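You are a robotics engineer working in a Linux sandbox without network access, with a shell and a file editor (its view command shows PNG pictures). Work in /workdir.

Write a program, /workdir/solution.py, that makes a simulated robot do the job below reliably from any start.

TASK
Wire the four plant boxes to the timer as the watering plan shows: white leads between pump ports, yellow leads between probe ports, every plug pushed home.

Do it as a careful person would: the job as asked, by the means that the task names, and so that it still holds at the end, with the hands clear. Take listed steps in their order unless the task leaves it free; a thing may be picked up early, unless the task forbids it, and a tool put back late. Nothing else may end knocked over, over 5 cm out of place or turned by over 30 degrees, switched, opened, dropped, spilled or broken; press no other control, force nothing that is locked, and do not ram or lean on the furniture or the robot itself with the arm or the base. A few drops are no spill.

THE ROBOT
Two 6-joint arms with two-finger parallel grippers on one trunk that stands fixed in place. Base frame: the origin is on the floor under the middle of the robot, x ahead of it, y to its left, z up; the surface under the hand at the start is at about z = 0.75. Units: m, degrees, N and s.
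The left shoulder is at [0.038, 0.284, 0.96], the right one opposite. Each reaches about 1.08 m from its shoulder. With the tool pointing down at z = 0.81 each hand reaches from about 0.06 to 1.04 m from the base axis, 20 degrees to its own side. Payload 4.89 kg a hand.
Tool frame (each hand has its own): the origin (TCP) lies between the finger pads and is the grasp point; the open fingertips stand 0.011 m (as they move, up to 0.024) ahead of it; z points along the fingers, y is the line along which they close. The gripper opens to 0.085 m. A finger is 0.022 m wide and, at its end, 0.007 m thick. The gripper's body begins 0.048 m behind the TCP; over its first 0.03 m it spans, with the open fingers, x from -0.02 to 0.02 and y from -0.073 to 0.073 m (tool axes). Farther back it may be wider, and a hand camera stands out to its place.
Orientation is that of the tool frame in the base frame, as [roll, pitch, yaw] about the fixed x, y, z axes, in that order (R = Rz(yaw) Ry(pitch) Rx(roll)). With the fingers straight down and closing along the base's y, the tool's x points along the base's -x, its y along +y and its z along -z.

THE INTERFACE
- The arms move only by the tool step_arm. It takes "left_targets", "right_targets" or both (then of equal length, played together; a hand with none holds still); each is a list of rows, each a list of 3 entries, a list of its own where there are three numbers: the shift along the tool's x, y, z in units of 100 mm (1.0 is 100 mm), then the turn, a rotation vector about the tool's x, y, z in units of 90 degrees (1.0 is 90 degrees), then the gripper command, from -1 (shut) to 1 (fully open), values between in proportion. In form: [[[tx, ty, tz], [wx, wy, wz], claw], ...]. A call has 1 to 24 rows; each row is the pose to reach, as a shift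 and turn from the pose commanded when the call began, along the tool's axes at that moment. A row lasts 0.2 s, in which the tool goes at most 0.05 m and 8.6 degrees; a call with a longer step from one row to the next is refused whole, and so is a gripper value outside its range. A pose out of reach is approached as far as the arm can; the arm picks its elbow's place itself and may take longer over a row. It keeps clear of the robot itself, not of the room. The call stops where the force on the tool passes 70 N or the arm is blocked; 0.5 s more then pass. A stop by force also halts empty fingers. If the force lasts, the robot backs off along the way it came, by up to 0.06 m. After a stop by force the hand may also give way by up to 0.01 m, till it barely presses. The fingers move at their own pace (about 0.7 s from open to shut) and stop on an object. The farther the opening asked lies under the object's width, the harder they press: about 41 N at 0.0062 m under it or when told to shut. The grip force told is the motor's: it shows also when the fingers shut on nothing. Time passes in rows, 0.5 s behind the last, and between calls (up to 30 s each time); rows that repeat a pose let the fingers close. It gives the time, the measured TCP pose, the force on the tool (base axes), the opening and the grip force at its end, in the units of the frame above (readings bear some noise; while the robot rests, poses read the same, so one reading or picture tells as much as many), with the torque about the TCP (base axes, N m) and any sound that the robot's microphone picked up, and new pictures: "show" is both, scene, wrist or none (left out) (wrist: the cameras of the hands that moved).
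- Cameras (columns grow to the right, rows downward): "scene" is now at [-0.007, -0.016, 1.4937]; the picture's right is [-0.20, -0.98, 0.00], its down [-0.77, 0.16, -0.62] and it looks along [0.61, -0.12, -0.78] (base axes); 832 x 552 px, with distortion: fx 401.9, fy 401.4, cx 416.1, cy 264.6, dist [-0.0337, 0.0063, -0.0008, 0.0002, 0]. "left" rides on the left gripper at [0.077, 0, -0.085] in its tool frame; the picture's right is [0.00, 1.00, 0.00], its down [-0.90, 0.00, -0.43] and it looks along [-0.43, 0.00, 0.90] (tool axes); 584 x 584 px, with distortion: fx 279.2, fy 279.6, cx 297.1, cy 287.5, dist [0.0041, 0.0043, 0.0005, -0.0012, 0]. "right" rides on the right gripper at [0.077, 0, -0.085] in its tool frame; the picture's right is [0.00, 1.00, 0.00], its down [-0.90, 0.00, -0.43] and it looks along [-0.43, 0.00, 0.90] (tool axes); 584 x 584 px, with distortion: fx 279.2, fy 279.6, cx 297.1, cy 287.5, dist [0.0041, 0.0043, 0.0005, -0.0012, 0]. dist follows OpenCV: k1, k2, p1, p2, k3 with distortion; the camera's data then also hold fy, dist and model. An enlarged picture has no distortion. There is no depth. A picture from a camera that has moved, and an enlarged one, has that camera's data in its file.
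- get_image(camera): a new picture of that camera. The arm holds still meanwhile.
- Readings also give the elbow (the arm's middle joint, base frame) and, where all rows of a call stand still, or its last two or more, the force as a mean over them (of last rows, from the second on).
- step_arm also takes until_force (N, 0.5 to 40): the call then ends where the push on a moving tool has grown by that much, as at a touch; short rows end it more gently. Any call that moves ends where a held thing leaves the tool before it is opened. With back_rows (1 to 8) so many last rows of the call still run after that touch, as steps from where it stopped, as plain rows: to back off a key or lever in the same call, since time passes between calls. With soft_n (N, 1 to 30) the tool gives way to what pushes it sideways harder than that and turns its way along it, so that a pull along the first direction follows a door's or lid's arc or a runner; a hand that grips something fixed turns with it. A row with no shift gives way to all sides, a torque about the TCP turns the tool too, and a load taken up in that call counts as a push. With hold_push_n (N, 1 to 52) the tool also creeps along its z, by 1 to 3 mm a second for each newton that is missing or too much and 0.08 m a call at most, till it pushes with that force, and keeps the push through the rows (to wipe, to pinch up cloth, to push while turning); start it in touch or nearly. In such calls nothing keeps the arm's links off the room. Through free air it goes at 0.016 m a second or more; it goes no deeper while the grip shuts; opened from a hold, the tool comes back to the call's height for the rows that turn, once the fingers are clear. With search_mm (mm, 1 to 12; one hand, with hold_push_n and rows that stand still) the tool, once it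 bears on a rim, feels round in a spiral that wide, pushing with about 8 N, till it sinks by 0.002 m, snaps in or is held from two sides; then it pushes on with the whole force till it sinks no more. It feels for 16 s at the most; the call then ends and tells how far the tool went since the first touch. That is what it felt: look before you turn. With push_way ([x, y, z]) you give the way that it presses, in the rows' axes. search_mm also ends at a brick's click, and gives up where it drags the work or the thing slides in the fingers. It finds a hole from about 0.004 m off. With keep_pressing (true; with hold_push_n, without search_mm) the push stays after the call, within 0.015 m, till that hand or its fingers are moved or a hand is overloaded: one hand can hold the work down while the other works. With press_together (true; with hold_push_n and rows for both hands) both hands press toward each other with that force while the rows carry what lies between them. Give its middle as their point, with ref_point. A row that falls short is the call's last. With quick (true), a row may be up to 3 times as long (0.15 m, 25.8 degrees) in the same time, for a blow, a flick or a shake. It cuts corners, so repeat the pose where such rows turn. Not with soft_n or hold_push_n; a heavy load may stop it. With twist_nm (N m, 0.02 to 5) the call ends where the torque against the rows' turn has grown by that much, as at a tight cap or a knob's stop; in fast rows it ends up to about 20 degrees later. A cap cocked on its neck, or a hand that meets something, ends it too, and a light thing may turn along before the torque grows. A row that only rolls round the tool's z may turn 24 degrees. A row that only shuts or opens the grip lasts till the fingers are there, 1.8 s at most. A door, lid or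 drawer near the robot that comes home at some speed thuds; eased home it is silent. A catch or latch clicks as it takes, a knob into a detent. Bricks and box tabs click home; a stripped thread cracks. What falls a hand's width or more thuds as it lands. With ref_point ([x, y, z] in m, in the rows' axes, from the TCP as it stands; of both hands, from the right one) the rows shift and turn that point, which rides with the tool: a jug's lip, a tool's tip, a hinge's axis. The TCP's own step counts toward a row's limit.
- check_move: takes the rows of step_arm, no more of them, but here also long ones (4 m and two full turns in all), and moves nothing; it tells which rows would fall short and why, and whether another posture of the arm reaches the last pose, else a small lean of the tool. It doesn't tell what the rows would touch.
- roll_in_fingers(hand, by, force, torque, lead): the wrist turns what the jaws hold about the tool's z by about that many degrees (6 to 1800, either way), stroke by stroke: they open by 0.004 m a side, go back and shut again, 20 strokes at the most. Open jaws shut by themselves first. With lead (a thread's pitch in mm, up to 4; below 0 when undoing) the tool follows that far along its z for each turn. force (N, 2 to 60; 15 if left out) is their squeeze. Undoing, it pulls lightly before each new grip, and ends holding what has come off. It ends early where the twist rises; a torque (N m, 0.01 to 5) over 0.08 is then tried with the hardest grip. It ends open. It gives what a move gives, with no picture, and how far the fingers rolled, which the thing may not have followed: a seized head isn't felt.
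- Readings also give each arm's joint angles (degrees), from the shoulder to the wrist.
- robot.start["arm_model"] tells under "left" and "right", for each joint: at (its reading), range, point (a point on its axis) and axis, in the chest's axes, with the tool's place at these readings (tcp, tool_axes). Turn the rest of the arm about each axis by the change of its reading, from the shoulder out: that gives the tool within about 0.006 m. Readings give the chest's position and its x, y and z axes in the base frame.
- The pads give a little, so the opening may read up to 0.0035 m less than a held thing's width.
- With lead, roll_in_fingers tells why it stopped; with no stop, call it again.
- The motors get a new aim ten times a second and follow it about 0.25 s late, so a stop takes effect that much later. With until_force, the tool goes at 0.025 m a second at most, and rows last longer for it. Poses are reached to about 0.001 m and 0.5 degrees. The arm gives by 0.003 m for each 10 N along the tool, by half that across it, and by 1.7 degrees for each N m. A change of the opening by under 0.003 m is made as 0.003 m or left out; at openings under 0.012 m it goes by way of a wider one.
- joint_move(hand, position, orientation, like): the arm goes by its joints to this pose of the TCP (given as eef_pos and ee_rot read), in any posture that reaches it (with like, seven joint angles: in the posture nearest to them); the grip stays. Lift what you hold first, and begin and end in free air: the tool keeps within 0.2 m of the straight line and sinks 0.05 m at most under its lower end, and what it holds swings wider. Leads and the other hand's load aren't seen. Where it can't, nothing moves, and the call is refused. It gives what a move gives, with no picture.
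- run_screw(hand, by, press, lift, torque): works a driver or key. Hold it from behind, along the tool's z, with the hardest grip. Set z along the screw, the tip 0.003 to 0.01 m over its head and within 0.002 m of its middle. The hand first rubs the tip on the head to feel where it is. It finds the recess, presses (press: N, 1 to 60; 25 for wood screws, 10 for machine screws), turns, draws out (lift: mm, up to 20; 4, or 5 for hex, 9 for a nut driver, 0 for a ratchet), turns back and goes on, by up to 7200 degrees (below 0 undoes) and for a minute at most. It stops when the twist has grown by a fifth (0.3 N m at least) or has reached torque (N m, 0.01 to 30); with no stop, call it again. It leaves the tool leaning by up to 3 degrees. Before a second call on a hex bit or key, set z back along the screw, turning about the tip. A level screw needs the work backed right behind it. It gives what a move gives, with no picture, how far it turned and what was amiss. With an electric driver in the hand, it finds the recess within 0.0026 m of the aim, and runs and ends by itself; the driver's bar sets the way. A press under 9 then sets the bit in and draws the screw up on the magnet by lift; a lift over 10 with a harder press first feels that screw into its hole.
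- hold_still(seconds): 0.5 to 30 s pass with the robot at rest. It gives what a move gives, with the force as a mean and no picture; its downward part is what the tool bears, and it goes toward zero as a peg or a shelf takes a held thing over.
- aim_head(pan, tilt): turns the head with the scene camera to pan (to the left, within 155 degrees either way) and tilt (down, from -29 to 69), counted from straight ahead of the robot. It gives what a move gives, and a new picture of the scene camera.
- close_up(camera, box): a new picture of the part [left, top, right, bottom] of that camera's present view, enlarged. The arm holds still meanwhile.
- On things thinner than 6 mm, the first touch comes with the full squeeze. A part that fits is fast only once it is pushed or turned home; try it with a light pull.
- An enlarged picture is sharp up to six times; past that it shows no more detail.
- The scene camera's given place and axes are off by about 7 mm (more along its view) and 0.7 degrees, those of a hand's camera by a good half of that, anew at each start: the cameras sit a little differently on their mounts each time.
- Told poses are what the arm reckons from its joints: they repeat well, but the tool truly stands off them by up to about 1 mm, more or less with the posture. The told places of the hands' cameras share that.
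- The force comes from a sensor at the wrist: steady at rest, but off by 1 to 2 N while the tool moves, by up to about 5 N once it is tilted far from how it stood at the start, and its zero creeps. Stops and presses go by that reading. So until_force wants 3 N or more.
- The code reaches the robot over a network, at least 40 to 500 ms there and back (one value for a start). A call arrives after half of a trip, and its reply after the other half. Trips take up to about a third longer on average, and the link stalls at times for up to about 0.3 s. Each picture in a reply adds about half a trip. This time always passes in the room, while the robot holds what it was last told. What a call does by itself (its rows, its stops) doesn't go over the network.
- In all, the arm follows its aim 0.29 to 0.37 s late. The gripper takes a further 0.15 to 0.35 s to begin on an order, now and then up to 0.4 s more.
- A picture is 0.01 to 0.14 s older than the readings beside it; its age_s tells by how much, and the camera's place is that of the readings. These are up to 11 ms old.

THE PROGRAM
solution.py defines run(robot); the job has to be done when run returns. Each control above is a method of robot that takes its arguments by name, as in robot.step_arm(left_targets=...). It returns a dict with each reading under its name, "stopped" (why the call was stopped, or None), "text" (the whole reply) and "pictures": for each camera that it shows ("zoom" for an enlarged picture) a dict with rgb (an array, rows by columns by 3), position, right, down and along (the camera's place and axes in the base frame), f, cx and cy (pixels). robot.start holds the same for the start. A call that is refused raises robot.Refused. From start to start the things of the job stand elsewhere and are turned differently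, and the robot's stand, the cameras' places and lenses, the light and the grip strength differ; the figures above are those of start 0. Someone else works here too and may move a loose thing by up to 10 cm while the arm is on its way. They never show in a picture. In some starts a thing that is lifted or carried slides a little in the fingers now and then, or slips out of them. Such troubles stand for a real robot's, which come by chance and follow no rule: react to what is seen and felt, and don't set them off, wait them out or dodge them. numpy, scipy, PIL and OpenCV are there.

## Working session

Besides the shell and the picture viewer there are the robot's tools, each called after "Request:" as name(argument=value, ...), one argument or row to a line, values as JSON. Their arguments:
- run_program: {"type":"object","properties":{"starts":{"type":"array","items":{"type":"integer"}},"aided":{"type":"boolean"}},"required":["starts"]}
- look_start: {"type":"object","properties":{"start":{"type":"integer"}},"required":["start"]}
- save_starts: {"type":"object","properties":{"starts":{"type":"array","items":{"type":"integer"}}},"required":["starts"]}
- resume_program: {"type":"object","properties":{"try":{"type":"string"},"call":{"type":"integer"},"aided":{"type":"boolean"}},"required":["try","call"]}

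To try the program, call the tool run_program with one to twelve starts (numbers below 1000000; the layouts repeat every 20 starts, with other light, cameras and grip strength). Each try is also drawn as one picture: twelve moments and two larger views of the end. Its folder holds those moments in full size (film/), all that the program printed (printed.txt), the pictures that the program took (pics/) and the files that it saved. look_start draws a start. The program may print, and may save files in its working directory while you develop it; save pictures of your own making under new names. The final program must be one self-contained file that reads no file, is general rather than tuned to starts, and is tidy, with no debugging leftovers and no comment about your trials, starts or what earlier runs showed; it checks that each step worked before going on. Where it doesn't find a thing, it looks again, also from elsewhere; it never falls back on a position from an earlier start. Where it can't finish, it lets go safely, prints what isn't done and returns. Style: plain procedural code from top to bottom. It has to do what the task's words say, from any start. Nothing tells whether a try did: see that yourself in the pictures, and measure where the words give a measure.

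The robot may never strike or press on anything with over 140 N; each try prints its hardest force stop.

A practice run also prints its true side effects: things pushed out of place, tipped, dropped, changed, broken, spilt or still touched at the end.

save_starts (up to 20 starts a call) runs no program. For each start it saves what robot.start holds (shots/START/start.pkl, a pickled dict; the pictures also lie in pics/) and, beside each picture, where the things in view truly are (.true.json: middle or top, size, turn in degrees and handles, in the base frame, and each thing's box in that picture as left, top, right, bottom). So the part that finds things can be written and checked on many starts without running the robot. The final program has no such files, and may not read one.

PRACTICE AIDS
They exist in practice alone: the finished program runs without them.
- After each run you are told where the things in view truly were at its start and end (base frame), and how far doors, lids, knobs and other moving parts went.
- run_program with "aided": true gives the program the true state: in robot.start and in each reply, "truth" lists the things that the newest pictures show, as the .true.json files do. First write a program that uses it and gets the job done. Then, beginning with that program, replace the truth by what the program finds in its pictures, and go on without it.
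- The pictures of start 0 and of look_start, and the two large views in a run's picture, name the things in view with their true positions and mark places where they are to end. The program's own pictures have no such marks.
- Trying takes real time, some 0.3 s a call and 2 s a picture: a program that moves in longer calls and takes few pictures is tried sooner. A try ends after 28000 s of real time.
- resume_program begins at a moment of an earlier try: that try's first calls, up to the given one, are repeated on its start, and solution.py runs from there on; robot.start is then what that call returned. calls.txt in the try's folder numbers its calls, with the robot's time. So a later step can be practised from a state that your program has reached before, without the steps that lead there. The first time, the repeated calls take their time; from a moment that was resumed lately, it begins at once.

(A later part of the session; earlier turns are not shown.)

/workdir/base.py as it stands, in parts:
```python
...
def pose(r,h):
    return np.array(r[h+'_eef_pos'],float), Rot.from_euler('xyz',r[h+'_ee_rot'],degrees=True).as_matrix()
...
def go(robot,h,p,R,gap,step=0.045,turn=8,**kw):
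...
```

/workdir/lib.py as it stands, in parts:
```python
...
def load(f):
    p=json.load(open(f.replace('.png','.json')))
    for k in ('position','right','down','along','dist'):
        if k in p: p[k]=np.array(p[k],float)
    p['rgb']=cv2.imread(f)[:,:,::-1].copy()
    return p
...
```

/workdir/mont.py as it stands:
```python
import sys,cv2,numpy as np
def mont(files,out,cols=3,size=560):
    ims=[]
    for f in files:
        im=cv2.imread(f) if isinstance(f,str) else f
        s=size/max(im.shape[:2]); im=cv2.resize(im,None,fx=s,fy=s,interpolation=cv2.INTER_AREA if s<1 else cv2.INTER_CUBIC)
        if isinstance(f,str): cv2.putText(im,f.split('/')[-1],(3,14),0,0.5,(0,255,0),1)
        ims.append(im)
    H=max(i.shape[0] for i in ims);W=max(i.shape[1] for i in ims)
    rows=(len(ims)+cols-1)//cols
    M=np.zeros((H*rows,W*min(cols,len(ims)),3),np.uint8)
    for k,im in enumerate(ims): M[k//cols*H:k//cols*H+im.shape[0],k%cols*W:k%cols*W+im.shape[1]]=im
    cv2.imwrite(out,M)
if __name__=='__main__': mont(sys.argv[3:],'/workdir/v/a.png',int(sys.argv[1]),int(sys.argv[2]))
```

View /workdir/v/a.png

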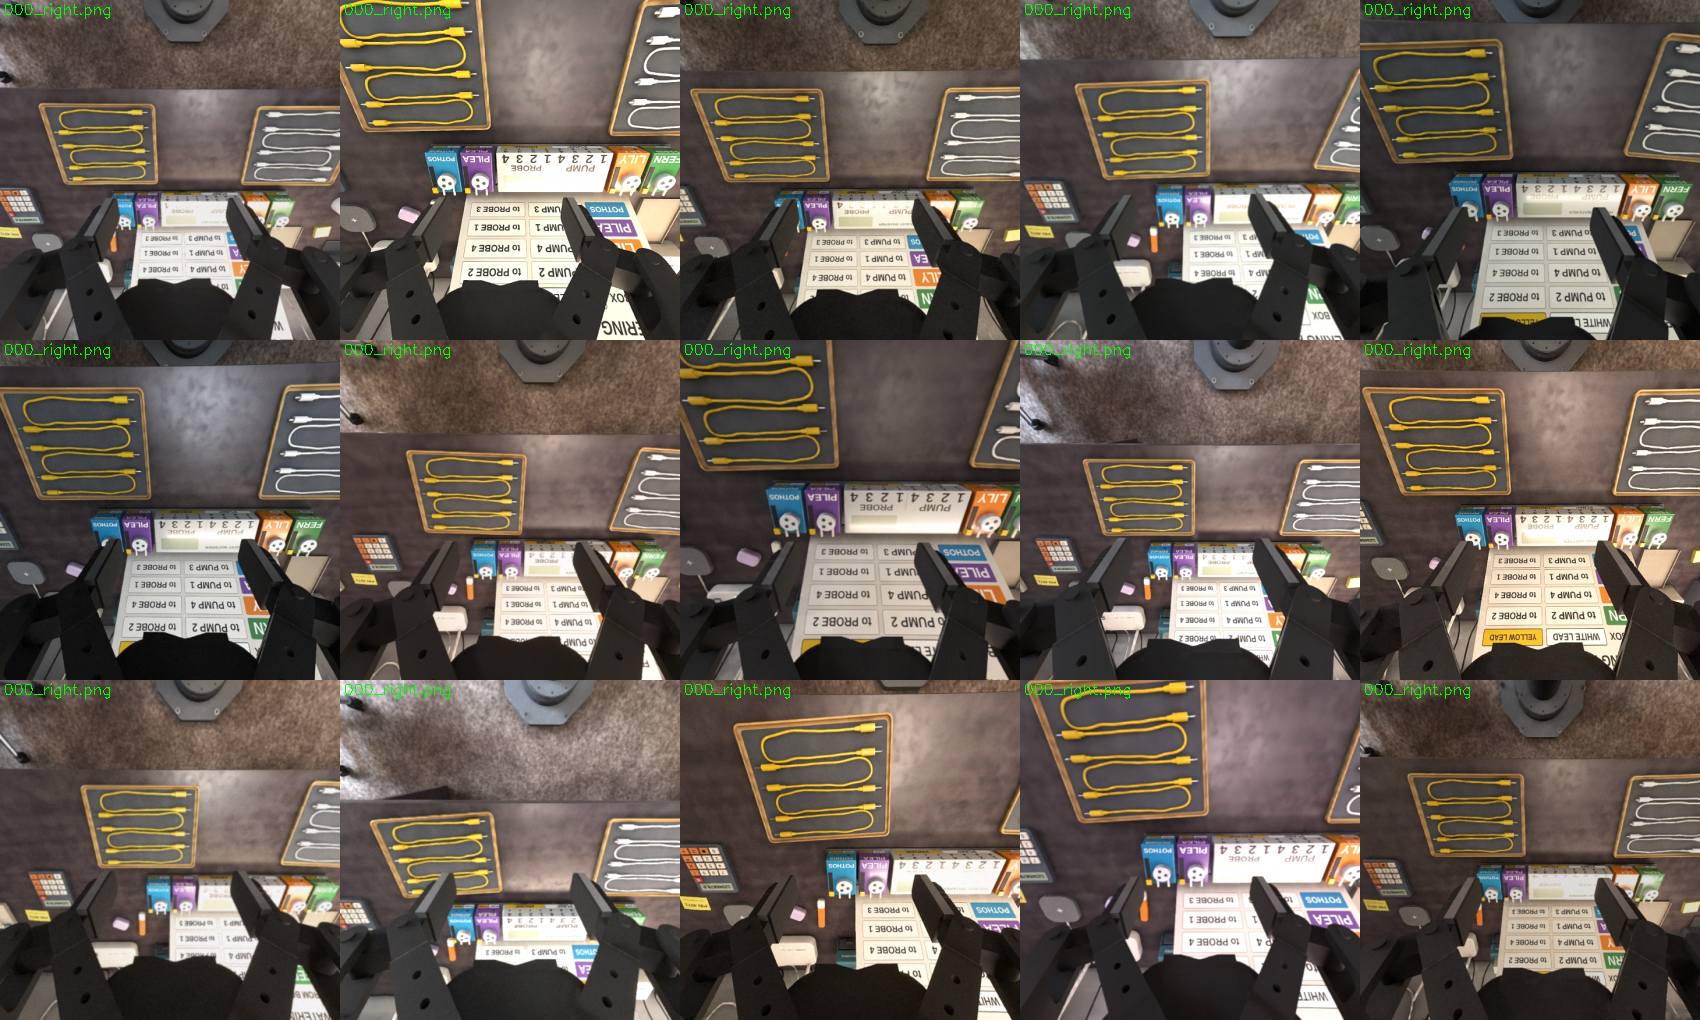

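```bash
cd /workdir; mkdir -p src; cat > src/10_head.py <<'E'
"""Wire the four plant boxes to the timer as the watering plan shows.

The head camera finds the rack (timer and boxes) and reads the plan. Each hand
camera is then calibrated on the row of ports. Lead by lead, a hand finds a
plug, takes it from above, checks how it sits in the fingers and pushes it in
till it snaps home. At the end every port is inspected once more.

Units are metres, newtons and degrees. The rack frame has its origin in the
middle of the row of ports, x into the rack, y to the left and z up.
"""
import cv2
import numpy as np
from scipy import ndimage
from scipy.optimize import least_squares, linear_sum_assignment
from scipy.spatial.transform import Rotation

HANDS = ("left", "right")
SIDE = {"left": 1.0, "right": -1.0}
OTHER = {"left": "right", "right": "left"}
UP = np.array([0.0, 0.0, 1.0])

# The rack.
DESK_Z = 0.75
PORT_OVER_DESK = 0.036
TOP_OVER_PORT = 0.024
BOX_Y = (0.243, 0.168, -0.168, -0.243)
BOX_HUES = {"FERN": (42, 85), "LILY": (4, 17), "PILEA": (125, 160), "POTHOS": (92, 112)}
KINDS = ("pump", "probe")
BOX_PORT_Y = {"pump": 0.016, "probe": -0.016}
TIMER_PORT_Y = {"pump": (0.105, 0.075, 0.045, 0.015), "probe": (-0.015, -0.045, -0.075, -0.105)}
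HOLE_RADIUS = {"pump": 0.0033, "probe": 0.0023}
PORTS = [(kind, y) for kind in KINDS
         for y in TIMER_PORT_Y[kind] + tuple(box + BOX_PORT_Y[kind] for box in BOX_Y)]

E
cat > src/20_geom.py <<'E'

# ---------------------------------------------------------------- geometry

def turn(axis, degrees):
    return Rotation.from_euler(axis, degrees, degrees=True).as_matrix()


def heading(yaw):
    return np.array([np.cos(np.radians(yaw)), np.sin(np.radians(yaw)), 0.0])


def wrap(degrees):
    return (degrees + 180.0) % 360.0 - 180.0


def tool_axes(yaw, pitch=0.0, roll=0.0):
    """Fingers down with the camera behind them as seen along yaw; pitch swings them forward."""
    return turn("z", yaw) @ turn("x", roll) @ turn("y", -pitch) @ np.diag([-1.0, 1.0, -1.0])


def from_rack(rack, points):
    return np.asarray(points, float) @ turn("z", rack["yaw"]).T + rack["origin"]


def to_rack(rack, points):
    return (np.asarray(points, float) - rack["origin"]) @ turn("z", rack["yaw"])


def project(picture, points):
    """The pixels at which a picture shows base-frame points."""
    offset = np.asarray(points, float) - picture["position"]
    depth = np.maximum(offset @ picture["along"], 1e-3)
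    x, y = offset @ picture["right"] / depth, offset @ picture["down"] / depth
    if picture.get("dist") is not None:
        k1, k2, p1, p2, k3 = picture["dist"]
        r2 = x * x + y * y
        gain = 1 + r2 * (k1 + r2 * (k2 + r2 * k3))
        x, y = (x * gain + 2 * p1 * x * y + p2 * (r2 + 2 * x * x),
                y * gain + p1 * (r2 + 2 * y * y) + 2 * p2 * x * y)
    return np.stack([picture["f"] * x + picture["cx"],
                     picture.get("fy", picture["f"]) * y + picture["cy"]], axis=-1)


def plane_grid(origin, row_axis, rows, column_axis, columns):
    return origin + rows[:, None, None] * row_axis + columns[None, :, None] * column_axis


def resample(picture, grid):
    """The picture's colours at a grid of base-frame points; black outside its view."""
    pixels = np.clip(project(picture, grid), -10, 5000).astype(np.float32)
    return cv2.remap(np.ascontiguousarray(picture["rgb"]), pixels, None, cv2.INTER_LINEAR)


def sample(image, rows, columns):
    return ndimage.map_coordinates(image, [rows, columns], order=1, mode="nearest")

E
cat > src/30_rack.py <<'E'

# ---------------------------------------------------------------- seeing the rack and the plan

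def colour_masks(rgb):
    hue, saturation, value = cv2.split(cv2.cvtColor(rgb, cv2.COLOR_RGB2HSV))
    return {name: (hue >= low) & (hue <= high) & (value > 35)
            & (saturation > (125 if name == "LILY" else 75))
            for name, (low, high) in BOX_HUES.items()}


def find_rack(picture):
    """The rack's rough pose and the order of its boxes, from the row of four colours."""
    cell = 0.004
    xs, ys = np.arange(0.4, 1.1, cell), np.arange(-0.75, 0.75, cell)
    best_score, best = 0.15, None
    for yaw in np.arange(-20.0, 21.0, 2.0):
        grid = plane_grid((DESK_Z + PORT_OVER_DESK) * UP, heading(yaw), xs, heading(yaw + 90), ys)
        masks = colour_masks(resample(picture, grid))
        cover = np.array([cv2.GaussianBlur(cv2.blur(mask.astype(np.float32), (16, 32)), (0, 0), 2)
                          for mask in masks.values()])
        slots = np.array([np.roll(cover, -int(round(y / cell)), axis=2) for y in BOX_Y])
        score = (slots.max(axis=0).prod(axis=0) * slots.max(axis=1).prod(axis=0)) ** (1 / 8)
        row, column = np.unravel_index(score.argmax(), score.shape)
        if score[row, column] > best_score:
            order = linear_sum_assignment(-slots[:, :, row, column])[1]
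            best_score = score[row, column]
            best = {"origin": grid[row, column] - 0.04 * heading(yaw), "yaw": yaw,
                    "boxes": [list(masks)[k] for k in order], "score": best_score}
    return best

E
cat > build.sh <<'E'
#!/bin/bash
cd /workdir; cat src/[0-9]*.py > sol.py; cat sol.py $@ > solution.py
E
chmod +x build.sh; ./build.sh; cat >> lib.py <<'E'
def rack_truth(i):
    t=json.load(open(f'/workdir/shots/{i%20}/pics/000_scene.true.json'))['things']
    c=np.mean([x['centre'] for x in t if x['name']=='white pump plug'],0)
    d=np.round((c-[0.522,0.14,0.761])/0.05)*0.05
    return np.array([0.67,-0.14,0.786])+d
E
python3 -c "
from lib import *
import sol,time
for i in range(20):
    d=pickle.load(open(f'shots/{i}/start.pkl','rb'));t=time.time()
    r=sol.find_rack(d['pictures']['scene'])
    print(i,rack_truth(i),r and (r['origin']-rack_truth(i),r['yaw'],r['boxes'],round(float(r['score']),2)),round(time.time()-t,2))
"
```

```text
0 [ 0.67  -0.14   0.786] (array([ 0.0114, -0.0023,  0.    ]), np.float64(2.0), ['FERN', 'LILY', 'PILEA', 'POTHOS'], 0.52) 0.22
1 [0.77  0.01  0.786] (array([0.006 , 0.0031, 0.    ]), np.float64(2.0), ['FERN', 'LILY', 'PILEA', 'POTHOS'], 0.57) 0.18
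2 [ 0.67  -0.09   0.786] (array([0.0014, 0.0034, 0.    ]), np.float64(2.0), ['FERN', 'LILY', 'PILEA', 'POTHOS'], 0.5) 0.19
3 [ 0.72  -0.09   0.786] (array([-0.004, -0.02 ,  0.   ]), np.float64(0.0), ['FERN', 'LILY', 'PILEA', 'POTHOS'], 0.6) 0.17
4 [ 0.72  -0.04   0.786] (array([ 0.008, -0.002,  0.   ]), np.float64(0.0), ['FERN', 'LILY', 'PILEA', 'POTHOS'], 0.59) 0.17
5 [0.67  0.06  0.786] (array([-0.01,  0.01,  0.  ]), np.float64(0.0), ['FERN', 'LILY', 'PILEA', 'POTHOS'], 0.5) 0.16
6 [0.67  0.01  0.786] (array([0.022, 0.008, 0.   ]), np.float64(0.0), ['FERN', 'LILY', 'PILEA', 'POTHOS'], 0.56) 0.16
7 [0.77  0.01  0.786] (array([0.01, 0.  , 0.  ]), np.float64(0.0), ['FERN', 'LILY', 'PILEA', 'POTHOS'], 0.58) 0.17
8 [ 0.67  -0.09   0.786] (array([-0.006,  0.008,  0.   ]), np.float64(0.0), ['FERN', 'LILY', 'PILEA', 'POTHOS'], 0.54) 0.17
9 [ 0.77  -0.09   0.786] (array([0.006, 0.008, 0.   ]), np.float64(0.0), ['FERN', 'LILY', 'PILEA', 'POTHOS'], 0.59) 0.23
10 [0.67  0.01  0.786] (array([0.022, 0.004, 0.   ]), np.float64(0.0), ['FERN', 'LILY', 'PILEA', 'POTHOS'], 0.5) 0.25
11 [0.77  0.06  0.786] (array([0.022, 0.006, 0.   ]), np.float64(0.0), ['FERN', 'LILY', 'PILEA', 'POTHOS'], 0.59) 0.24
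12 [ 0.82  -0.09   0.786] (array([ 0.0089, -0.013 ,  0.    ]), np.float64(-2.0), ['FERN', 'LILY', 'PILEA', 'POTHOS'], 0.48) 0.25
13 [ 0.77  -0.04   0.786] (array([0.014, 0.006, 0.   ]), np.float64(0.0), ['FERN', 'LILY', 'PILEA', 'POTHOS'], 0.55) 0.24
14 [ 0.72  -0.09   0.786] (array([-0.004,  0.004,  0.   ]), np.float64(0.0), ['FERN', 'LILY', 'PILEA', 'POTHOS'], 0.55) 0.25
15 [0.67  0.06  0.786] (array([0.014, 0.002, 0.   ]), np.float64(0.0), ['FERN', 'LILY', 'PILEA', 'POTHOS'], 0.55) 0.25
16 [ 0.67  -0.09   0.786] (array([ 0.0057, -0.0045,  0.    ]), np.float64(2.0), ['FERN', 'LILY', 'PILEA', 'POTHOS'], 0.53) 0.25
17 [0.72  0.01  0.786] (array([0.024, 0.016, 0.   ]), np.float64(0.0), ['FERN', 'LILY', 'PILEA', 'POTHOS'], 0.57) 0.25
18 [0.72  0.01  0.786] (array([0.008, 0.012, 0.   ]), np.float64(0.0), ['FERN', 'LILY', 'PILEA', 'POTHOS'], 0.57) 0.25
19 [0.72  0.06  0.786] (array([0.0108, 0.0085, 0.    ]), np.float64(-2.0), ['FERN', 'LILY', 'PILEA', 'POTHOS'], 0.58) 0.25
```

```bash
cd /workdir; cat > src/60_motion.py <<'E'

# ---------------------------------------------------------------- moving
# A pose is (x, y, z, yaw, pitch, roll), with the angles as tool_axes takes them.

def arm_base(bot, hand):
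    start = bot["robot"].start
    return np.array(start["chest position"]) + start["arm_model"][hand]["point"][0]


def stretch(bot, hand, point):
    return np.linalg.norm((point[:3] - arm_base(bot, hand))[:2])


def arm_heading(bot, hand, point):
    dx, dy = (point[:3] - arm_base(bot, hand))[:2]
    return np.degrees(np.arctan2(dy, dx) + SIDE[hand] * np.arcsin(WRIST_OFFSET / np.hypot(dx, dy)))


def wrist_yaw(bot, hand, point, yaw):
    """The yaw, give or take full turns, that the wrist can take up at that point."""
    middle = arm_heading(bot, hand, point)
    return middle + np.clip(wrap(yaw - middle), -WRIST_TURN, WRIST_TURN)


def measured(bot, hand):
    position = np.array(bot["reply"][hand + "_eef_pos"], float)
    axes = turn("xyz", bot["reply"][hand + "_ee_rot"]) @ np.diag([-1.0, 1.0, -1.0])
    yaw, roll, pitch = Rotation.from_matrix(axes).as_euler("ZXY", degrees=True)
    middle = arm_heading(bot, hand, position)
    return np.r_[position, middle + wrap(yaw - middle), -pitch, roll]


def split_path(start, waypoints):
    """Poses through the waypoints, no farther apart than one row may go."""
    poses = []
    for end in waypoints:
        angle = abs(end[3] - start[3]) + np.linalg.norm(end[4:] - start[4:])
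        count = max(1, int(np.ceil(max(np.linalg.norm(end[:3] - start[:3]) / 0.045, angle / 8.4))))
        poses += [start + (end - start) * k / count for k in range(1, count + 1)]
        start = end
    return poses


def as_row(start, pose, gap):
    axes = tool_axes(*start[3:])
    shift = axes.T @ (pose[:3] - start[:3]) / 0.1
    twist = Rotation.from_matrix(axes.T @ tool_axes(*pose[3:])).as_rotvec(degrees=True) / 90
    return [shift.tolist(), twist.tolist(), 2 * gap / FULL_GAP - 1]


def move(bot, paths, **options):
    """Lead each named hand through its waypoints. True if nothing stopped the way."""
    poses = {hand: split_path(bot["aim"][hand], path) for hand, path in paths.items()}
    count = max(len(path) for path in poses.values())
    for first in range(0, count, 24):
        part = {hand: [path[min(k, len(path) - 1)] for k in range(first, min(first + 24, count))]
                for hand, path in poses.items()}
        rows = {hand + "_targets": [as_row(bot["aim"][hand], pose, bot["gap"][hand]) for pose in path]
                for hand, path in part.items()}
        reply = bot["reply"] = bot["robot"].step_arm(**rows, **options)
        bot["sounds"] += " " + str(reply.get("heard", ""))
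        for hand, path in part.items():
            error = measured(bot, hand) - path[-1]
            if reply["stopped"] or "hold_push_n" in options:
                trust = 1.0
            elif "until_force" in options:
                trust = 0.0
            else:
                trust = 0.5 if np.linalg.norm(error[:3]) < 0.002 else 1.0
            bot["aim"][hand] = path[-1] + trust * error
        if reply["stopped"]:
            return False
    return True


def rack_pose(rack, point, yaw=0.0, pitch=0.0):
    return np.r_[from_rack(rack, point), rack["yaw"] + yaw, pitch, 0.0]


def park_pose(hand):
    return np.array([0.45, 0.45 * SIDE[hand], DESK_Z + 0.26, 0.0, 0.0, 0.0])

E
cat >> src/10_head.py <<'E'
# The arms.
FULL_GAP = 0.085
WRIST_OFFSET = 0.133
WRIST_TURN = 171.0
REACH = 0.89

E
cat > t_survey.py <<'E'
def run(robot):
    import time; t0=time.time()
    bot={"robot":robot,"reply":robot.start,"gap":dict.fromkeys(HANDS,FULL_GAP),"sounds":""}
    bot["aim"]={h:measured(bot,h) for h in HANDS}
    move(bot,{h:[park_pose(h)] for h in HANDS},show='scene')
    pic=bot["reply"]["pictures"]["scene"]
    rack=find_rack(pic); print(rack)
    px=project(pic,from_rack(rack,[(0.10,0.25,-0.02),(0.10,-0.25,-0.02),(0.26,0.25,0.22),(0.26,-0.25,0.22)]))
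    robot.close_up(camera='scene',box=[int(v) for v in np.r_[px.min(0),px.max(0)]])
    for p,yaw,pitch,box in [((-0.10,0.17,0.09),0,30,[130,130,460,460]),((-0.06,0.16,0.06),55,25,[130,150,460,480]),((-0.06,0.2,0.05),0,45,[130,130,460,460]),((-0.06,0.16,0.06),-55,25,[130,150,460,480]),((-0.05,0.15,0.05),0,0,[170,260,420,510])]:
        print(move(bot,{h:[rack_pose(rack,np.array(p)*[1,SIDE[h],1],yaw,pitch)] for h in HANDS}),bot['reply']['stopped'],bot['reply']['time'])
        for h in HANDS:
            print(h,bot['aim'][h].round(4),measured(bot,h).round(4))
            robot.close_up(camera=h,box=box)
    print(move(bot,{h:[rack_pose(rack,(-0.15,0.22*SIDE[h],0.20),0,4)] for h in HANDS},show='wrist'))
    for h in HANDS:
        robot.close_up(camera=h,box=[0,10,320,330]); robot.close_up(camera=h,box=[264,10,584,330])
    print(time.time()-t0)
    print(' '*3000)
E
./build.sh t_survey.py
```

```text
(no output)
```

Request:
run_program(
  starts=[0,2,5,8,12,14],
)

```text
start 0: the program ran to its end; ended at 22 s after 22 calls; force stops 0; side effects: none; picture: runs/006_start0/film.png
truly, at the start (base frame, m): white pump lead middle [0.444, 0.157, 0.758]; white pump plug middle [0.425, 0.041, 0.761], turned 180.0 degrees; white pump plug middle [0.463, 0.041, 0.761], turned 180.0 degrees; white pump lead middle [0.496, 0.122, 0.758]; white pump plug middle [0.477, 0.239, 0.761], turned 0.0 degrees; white pump plug middle [0.515, 0.239, 0.761], turned 0.0 degrees; white pump lead middle [0.548, 0.157, 0.758]; white pump plug middle [0.529, 0.041, 0.761], turned 180.0 degrees; white pump plug middle [0.567, 0.041, 0.761], turned 180.0 degrees; white pump lead middle [0.6, 0.122, 0.758]; white pump plug middle [0.581, 0.238, 0.761], turned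 0.0 degrees; white pump plug middle [0.619, 0.238, 0.761], turned 0.0 degrees; yellow probe lead middle [0.444, -0.438, 0.758]; yellow probe plug middle [0.425, -0.319, 0.761], turned 0.0 degrees; yellow probe plug middle [0.463, -0.319, 0.761], turned 0.0 degrees; yellow probe lead middle [0.496, -0.403, 0.758]
truly, at the end (base frame, m): white pump lead middle [0.444, 0.157, 0.758]; white pump plug middle [0.425, 0.041, 0.761], turned 180.0 degrees; white pump plug middle [0.463, 0.041, 0.761], turned 180.0 degrees; white pump lead middle [0.496, 0.122, 0.758]; white pump plug middle [0.477, 0.239, 0.761], turned 0.0 degrees; white pump plug middle [0.515, 0.239, 0.761], turned 0.0 degrees; white pump lead middle [0.548, 0.157, 0.758]; white pump plug middle [0.529, 0.041, 0.761], turned 180.0 degrees; white pump plug middle [0.567, 0.041, 0.761], turned 180.0 degrees; white pump lead middle [0.6, 0.122, 0.758]; white pump plug middle [0.581, 0.238, 0.761], turned 0.0 degrees; white pump plug middle [0.619, 0.238, 0.761], turned 0.0 degrees; yellow probe lead middle [0.444, -0.438, 0.758]; yellow probe plug middle [0.425, -0.319, 0.761], turned 0.0 degrees; yellow probe plug middle [0.463, -0.319, 0.761], turned 0.0 degrees; yellow probe lead middle [0.496, -0.403, 0.758]

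start 2: the program ran to its end; ended at 29 s after 22 calls; force stops 0; side effects: none; picture: runs/006_start2/film.png
truly, at the start (base frame, m): white pump lead middle [0.45, 0.202, 0.758]; white pump plug middle [0.432, 0.086, 0.761], turned -179.0 degrees; white pump plug middle [0.47, 0.086, 0.761], turned -179.0 degrees; white pump lead middle [0.502, 0.168, 0.758]; white pump plug middle [0.482, 0.284, 0.761], turned 1.0 degrees; white pump plug middle [0.52, 0.284, 0.761], turned 1.0 degrees; white pump lead middle [0.554, 0.203, 0.758]; white pump plug middle [0.536, 0.087, 0.761], turned -179.0 degrees; white pump plug middle [0.574, 0.088, 0.761], turned -179.0 degrees; white pump lead middle [0.606, 0.169, 0.758]; white pump plug middle [0.586, 0.285, 0.761], turned 1.0 degrees; white pump plug middle [0.624, 0.286, 0.761], turned 1.0 degrees; yellow probe lead middle [0.441, -0.396, 0.758]; yellow probe plug middle [0.418, -0.278, 0.761], turned 1.0 degrees; yellow probe plug middle [0.457, -0.277, 0.761], turned 1.0 degrees; yellow probe lead middle [0.491, -0.36, 0.758]
truly, at the end (base frame, m): white pump lead middle [0.45, 0.202, 0.758]; white pump plug middle [0.432, 0.086, 0.761], turned -179.0 degrees; white pump plug middle [0.47, 0.086, 0.761], turned -179.0 degrees; white pump lead middle [0.502, 0.168, 0.758]; white pump plug middle [0.482, 0.284, 0.761], turned 1.0 degrees; white pump plug middle [0.52, 0.284, 0.761], turned 1.0 degrees; white pump lead middle [0.554, 0.203, 0.758]; white pump plug middle [0.536, 0.087, 0.761], turned -179.0 degrees; white pump plug middle [0.574, 0.088, 0.761], turned -179.0 degrees; white pump lead middle [0.606, 0.169, 0.758]; white pump plug middle [0.586, 0.285, 0.761], turned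 1.0 degrees; white pump plug middle [0.624, 0.286, 0.761], turned 1.0 degrees; yellow probe lead middle [0.441, -0.396, 0.758]; yellow probe plug middle [0.418, -0.278, 0.761], turned 1.0 degrees; yellow probe plug middle [0.457, -0.277, 0.761], turned 1.0 degrees; yellow probe lead middle [0.491, -0.36, 0.758]

start 5: the program ran to its end; ended at 22 s after 22 calls; force stops 0; side effects: none; picture: runs/006_start5/film.png
truly, at the start (base frame, m): white pump lead middle [0.441, 0.37, 0.758]; white pump plug middle [0.411, 0.256, 0.761], turned 175.0 degrees; white pump plug middle [0.449, 0.253, 0.761], turned 175.0 degrees; white pump lead middle [0.489, 0.331, 0.758]; white pump plug middle [0.48, 0.448, 0.761], turned -5.0 degrees; white pump plug middle [0.518, 0.445, 0.761], turned -5.0 degrees; white pump lead middle [0.544, 0.361, 0.758]; white pump plug middle [0.515, 0.247, 0.761], turned 175.0 degrees; white pump plug middle [0.553, 0.244, 0.761], turned 175.0 degrees; white pump lead middle [0.593, 0.322, 0.758]; white pump plug middle [0.584, 0.439, 0.761], turned -5.0 degrees; white pump plug middle [0.622, 0.436, 0.761], turned -5.0 degrees; yellow probe lead middle [0.442, -0.244, 0.758]; yellow probe plug middle [0.418, -0.126, 0.761], turned 2.0 degrees; yellow probe plug middle [0.456, -0.125, 0.761], turned 2.0 degrees; yellow probe lead middle [0.492, -0.207, 0.758]
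truly, at the end (base frame, m): white pump lead middle [0.441, 0.37, 0.758]; white pump plug middle [0.411, 0.256, 0.761], turned 175.0 degrees; white pump plug middle [0.449, 0.253, 0.761], turned 175.0 degrees; white pump lead middle [0.489, 0.331, 0.758]; white pump plug middle [0.48, 0.448, 0.761], turned -5.0 degrees; white pump plug middle [0.518, 0.445, 0.761], turned -5.0 degrees; white pump lead middle [0.544, 0.361, 0.758]; white pump plug middle [0.515, 0.247, 0.761], turned 175.0 degrees; white pump plug middle [0.553, 0.244, 0.761], turned 175.0 degrees; white pump lead middle [0.593, 0.322, 0.758]; white pump plug middle [0.584, 0.439, 0.761], turned -5.0 degrees; white pump plug middle [0.622, 0.436, 0.761], turned -5.0 degrees; yellow probe lead middle [0.442, -0.244, 0.758]; yellow probe plug middle [0.418, -0.126, 0.761], turned 2.0 degrees; yellow probe plug middle [0.456, -0.125, 0.761], turned 2.0 degrees; yellow probe lead middle [0.492, -0.207, 0.758]

start 8: the program ran to its end; ended at 22 s after 22 calls; force stops 0; side effects: none; picture: runs/006_start8/film.png
truly, at the start (base frame, m): white pump lead middle [0.445, 0.219, 0.758]; white pump plug middle [0.421, 0.104, 0.761], turned 178.0 degrees; white pump plug middle [0.459, 0.102, 0.761], turned 178.0 degrees; white pump lead middle [0.496, 0.182, 0.758]; white pump plug middle [0.481, 0.299, 0.761], turned -2.0 degrees; white pump plug middle [0.519, 0.297, 0.761], turned -2.0 degrees; white pump lead middle [0.549, 0.215, 0.758]; white pump plug middle [0.525, 0.099, 0.761], turned 178.0 degrees; white pump plug middle [0.563, 0.098, 0.761], turned 178.0 degrees; white pump lead middle [0.6, 0.177, 0.758]; white pump plug middle [0.585, 0.294, 0.761], turned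 -2.0 degrees; white pump plug middle [0.623, 0.293, 0.761], turned -2.0 degrees; yellow probe lead middle [0.447, -0.395, 0.758]; yellow probe plug middle [0.424, -0.277, 0.761], turned 2.0 degrees; yellow probe plug middle [0.462, -0.276, 0.761], turned 2.0 degrees; yellow probe lead middle [0.497, -0.359, 0.758]
truly, at the end (base frame, m): white pump lead middle [0.445, 0.219, 0.758]; white pump plug middle [0.421, 0.104, 0.761], turned 178.0 degrees; white pump plug middle [0.459, 0.102, 0.761], turned 178.0 degrees; white pump lead middle [0.496, 0.182, 0.758]; white pump plug middle [0.481, 0.299, 0.761], turned -2.0 degrees; white pump plug middle [0.519, 0.297, 0.761], turned -2.0 degrees; white pump lead middle [0.549, 0.215, 0.758]; white pump plug middle [0.525, 0.099, 0.761], turned 178.0 degrees; white pump plug middle [0.563, 0.098, 0.761], turned 178.0 degrees; white pump lead middle [0.6, 0.177, 0.758]; white pump plug middle [0.585, 0.294, 0.761], turned -2.0 degrees; white pump plug middle [0.623, 0.293, 0.761], turned -2.0 degrees; yellow probe lead middle [0.447, -0.395, 0.758]; yellow probe plug middle [0.424, -0.277, 0.761], turned 2.0 degrees; yellow probe plug middle [0.462, -0.276, 0.761], turned 2.0 degrees; yellow probe lead middle [0.497, -0.359, 0.758]

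start 12: the program ran to its end; ended at 22 s after 22 calls; force stops 0; side effects: none; picture: runs/006_start12/film.png
truly, at the start (base frame, m): white pump lead middle [0.594, 0.207, 0.758]; white pump plug middle [0.575, 0.091, 0.761], turned 180.0 degrees; white pump plug middle [0.613, 0.091, 0.761], turned 180.0 degrees; white pump lead middle [0.646, 0.172, 0.758]; white pump plug middle [0.627, 0.288, 0.761], turned 0.0 degrees; white pump plug middle [0.665, 0.288, 0.761], turned 0.0 degrees; white pump lead middle [0.698, 0.207, 0.758]; white pump plug middle [0.679, 0.091, 0.761], turned 180.0 degrees; white pump plug middle [0.717, 0.091, 0.761], turned 180.0 degrees; white pump lead middle [0.75, 0.172, 0.758]; white pump plug middle [0.731, 0.288, 0.761], turned 0.0 degrees; white pump plug middle [0.769, 0.288, 0.761], turned 0.0 degrees; yellow probe lead middle [0.59, -0.393, 0.758]; yellow probe plug middle [0.562, -0.276, 0.761], turned 4.0 degrees; yellow probe plug middle [0.6, -0.274, 0.761], turned 4.0 degrees; yellow probe lead middle [0.639, -0.354, 0.758]
truly, at the end (base frame, m): white pump lead middle [0.594, 0.207, 0.758]; white pump plug middle [0.575, 0.091, 0.761], turned 180.0 degrees; white pump plug middle [0.613, 0.091, 0.761], turned 180.0 degrees; white pump lead middle [0.646, 0.172, 0.758]; white pump plug middle [0.627, 0.288, 0.761], turned 0.0 degrees; white pump plug middle [0.665, 0.288, 0.761], turned 0.0 degrees; white pump lead middle [0.698, 0.207, 0.758]; white pump plug middle [0.679, 0.091, 0.761], turned 180.0 degrees; white pump plug middle [0.717, 0.091, 0.761], turned 180.0 degrees; white pump lead middle [0.75, 0.172, 0.758]; white pump plug middle [0.731, 0.288, 0.761], turned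 0.0 degrees; white pump plug middle [0.769, 0.288, 0.761], turned 0.0 degrees; yellow probe lead middle [0.59, -0.393, 0.758]; yellow probe plug middle [0.562, -0.276, 0.761], turned 4.0 degrees; yellow probe plug middle [0.6, -0.274, 0.761], turned 4.0 degrees; yellow probe lead middle [0.639, -0.354, 0.758]

start 14: the program ran to its end; ended at 22 s after 22 calls; force stops 0; side effects: none; picture: runs/006_start14/film.png
truly, at the start (base frame, m): white pump lead middle [0.498, 0.201, 0.758]; white pump plug middle [0.479, 0.084, 0.761], turned -180.0 degrees; white pump plug middle [0.517, 0.085, 0.761], turned -180.0 degrees; white pump lead middle [0.549, 0.166, 0.758]; white pump plug middle [0.53, 0.282, 0.761], turned 0.0 degrees; white pump plug middle [0.568, 0.282, 0.761], turned 0.0 degrees; white pump lead middle [0.602, 0.201, 0.758]; white pump plug middle [0.583, 0.085, 0.761], turned -180.0 degrees; white pump plug middle [0.621, 0.085, 0.761], turned -180.0 degrees; white pump lead middle [0.653, 0.166, 0.758]; white pump plug middle [0.634, 0.282, 0.761], turned 0.0 degrees; white pump plug middle [0.672, 0.282, 0.761], turned 0.0 degrees; yellow probe lead middle [0.487, -0.397, 0.758]; yellow probe plug middle [0.461, -0.28, 0.761], turned 3.0 degrees; yellow probe plug middle [0.499, -0.278, 0.761], turned 3.0 degrees; yellow probe lead middle [0.536, -0.359, 0.758]
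truly, at the end (base frame, m): white pump lead middle [0.498, 0.201, 0.758]; white pump plug middle [0.479, 0.084, 0.761], turned -180.0 degrees; white pump plug middle [0.517, 0.085, 0.761], turned -180.0 degrees; white pump lead middle [0.549, 0.166, 0.758]; white pump plug middle [0.53, 0.282, 0.761], turned 0.0 degrees; white pump plug middle [0.568, 0.282, 0.761], turned 0.0 degrees; white pump lead middle [0.602, 0.201, 0.758]; white pump plug middle [0.583, 0.085, 0.761], turned -180.0 degrees; white pump plug middle [0.621, 0.085, 0.761], turned -180.0 degrees; white pump lead middle [0.653, 0.166, 0.758]; white pump plug middle [0.634, 0.282, 0.761], turned 0.0 degrees; white pump plug middle [0.672, 0.282, 0.761], turned 0.0 degrees; yellow probe lead middle [0.487, -0.397, 0.758]; yellow probe plug middle [0.461, -0.28, 0.761], turned 3.0 degrees; yellow probe plug middle [0.499, -0.278, 0.761], turned 3.0 degrees; yellow probe lead middle [0.536, -0.359, 0.758]
```

```bash
cd /workdir; D=$(ls -d runs/* | tail -1); cut -c1-200 $D/printed.txt | grep -v '^ *$'; ls $D/pics/*.png | xargs -n1 basename | xargs; python3 mont.py 6 300 $(ls $D/pics/*.png | tail -n +4)
```

```text
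{'origin': array([ 0.6655689 , -0.08127753,  0.786     ]), 'yaw': np.float64(-2.0), 'boxes': ['FERN', 'LILY', 'PILEA', 'POTHOS'], 'score': np.float32(0.54346436)}
True None 5.7
left [ 0.5713  0.0922  0.876  -2.0003 29.9503  0.1734] [ 0.5711  0.0922  0.8759 -2.0006 29.9006  0.3468]
right [ 0.5595 -0.248   0.8759 -1.95   29.9     0.    ] [ 0.5594 -0.2483  0.8758 -1.9    29.8     0.    ]
True None 8.7
left [ 0.6111  0.0808  0.8462 53.0081 24.9001 -0.0908] [ 0.6111  0.0808  0.8464 53.0161 24.8001 -0.1816]
right [ 0.6    -0.2394  0.8458 52.9919 24.9001  0.0908] [ 0.5999 -0.2398  0.8457 52.9839 24.8001  0.1816]
True None 11.9
left [ 6.1260e-01  1.2100e-01  8.3610e-01 -1.9354e+00  4.5000e+01 -3.5400e-02] [ 0.6126  0.1213  0.8362 -1.8707 45.     -0.0707]
right [ 0.5986 -0.279   0.836  -2.05   45.1     0.    ] [ 0.5986 -0.2789  0.8361 -2.1    45.2     0.    ]
True None 15.2
left [  0.6109   0.0806   0.8459 -57.05    24.95     0.    ] [  0.6106   0.0804   0.8458 -57.1     24.9      0.    ]
right [  0.6     -0.2388   0.846  -57.0136  25.0502  -0.1358] [  0.5999  -0.2386   0.8461 -57.0273  25.1003  -0.2717]
True None 18.6
left [ 0.6208  0.0701  0.836  -2.1003  0.1    -0.1   ] [ 0.6208  0.0699  0.836  -2.2007  0.2    -0.2   ]
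right [ 0.6103 -0.2296  0.8358 -2.0503 -0.05    0.15  ] [ 0.6103 -0.2297  0.8357 -2.1005 -0.1     0.3   ]
True
29.85840106010437
000_left.png 000_right.png 000_scene.png 001_scene.png 002_zoom.png 004_zoom.png 005_zoom.png 008_zoom.png 009_zoom.png 011_zoom.png 012_zoom.png 015_zoom.png 016_zoom.png 018_zoom.png 019_zoom.png 020_left.png 020_right.png 022_zoom.png 023_zoom.png 024_zoom.png 025_zoom.png
```

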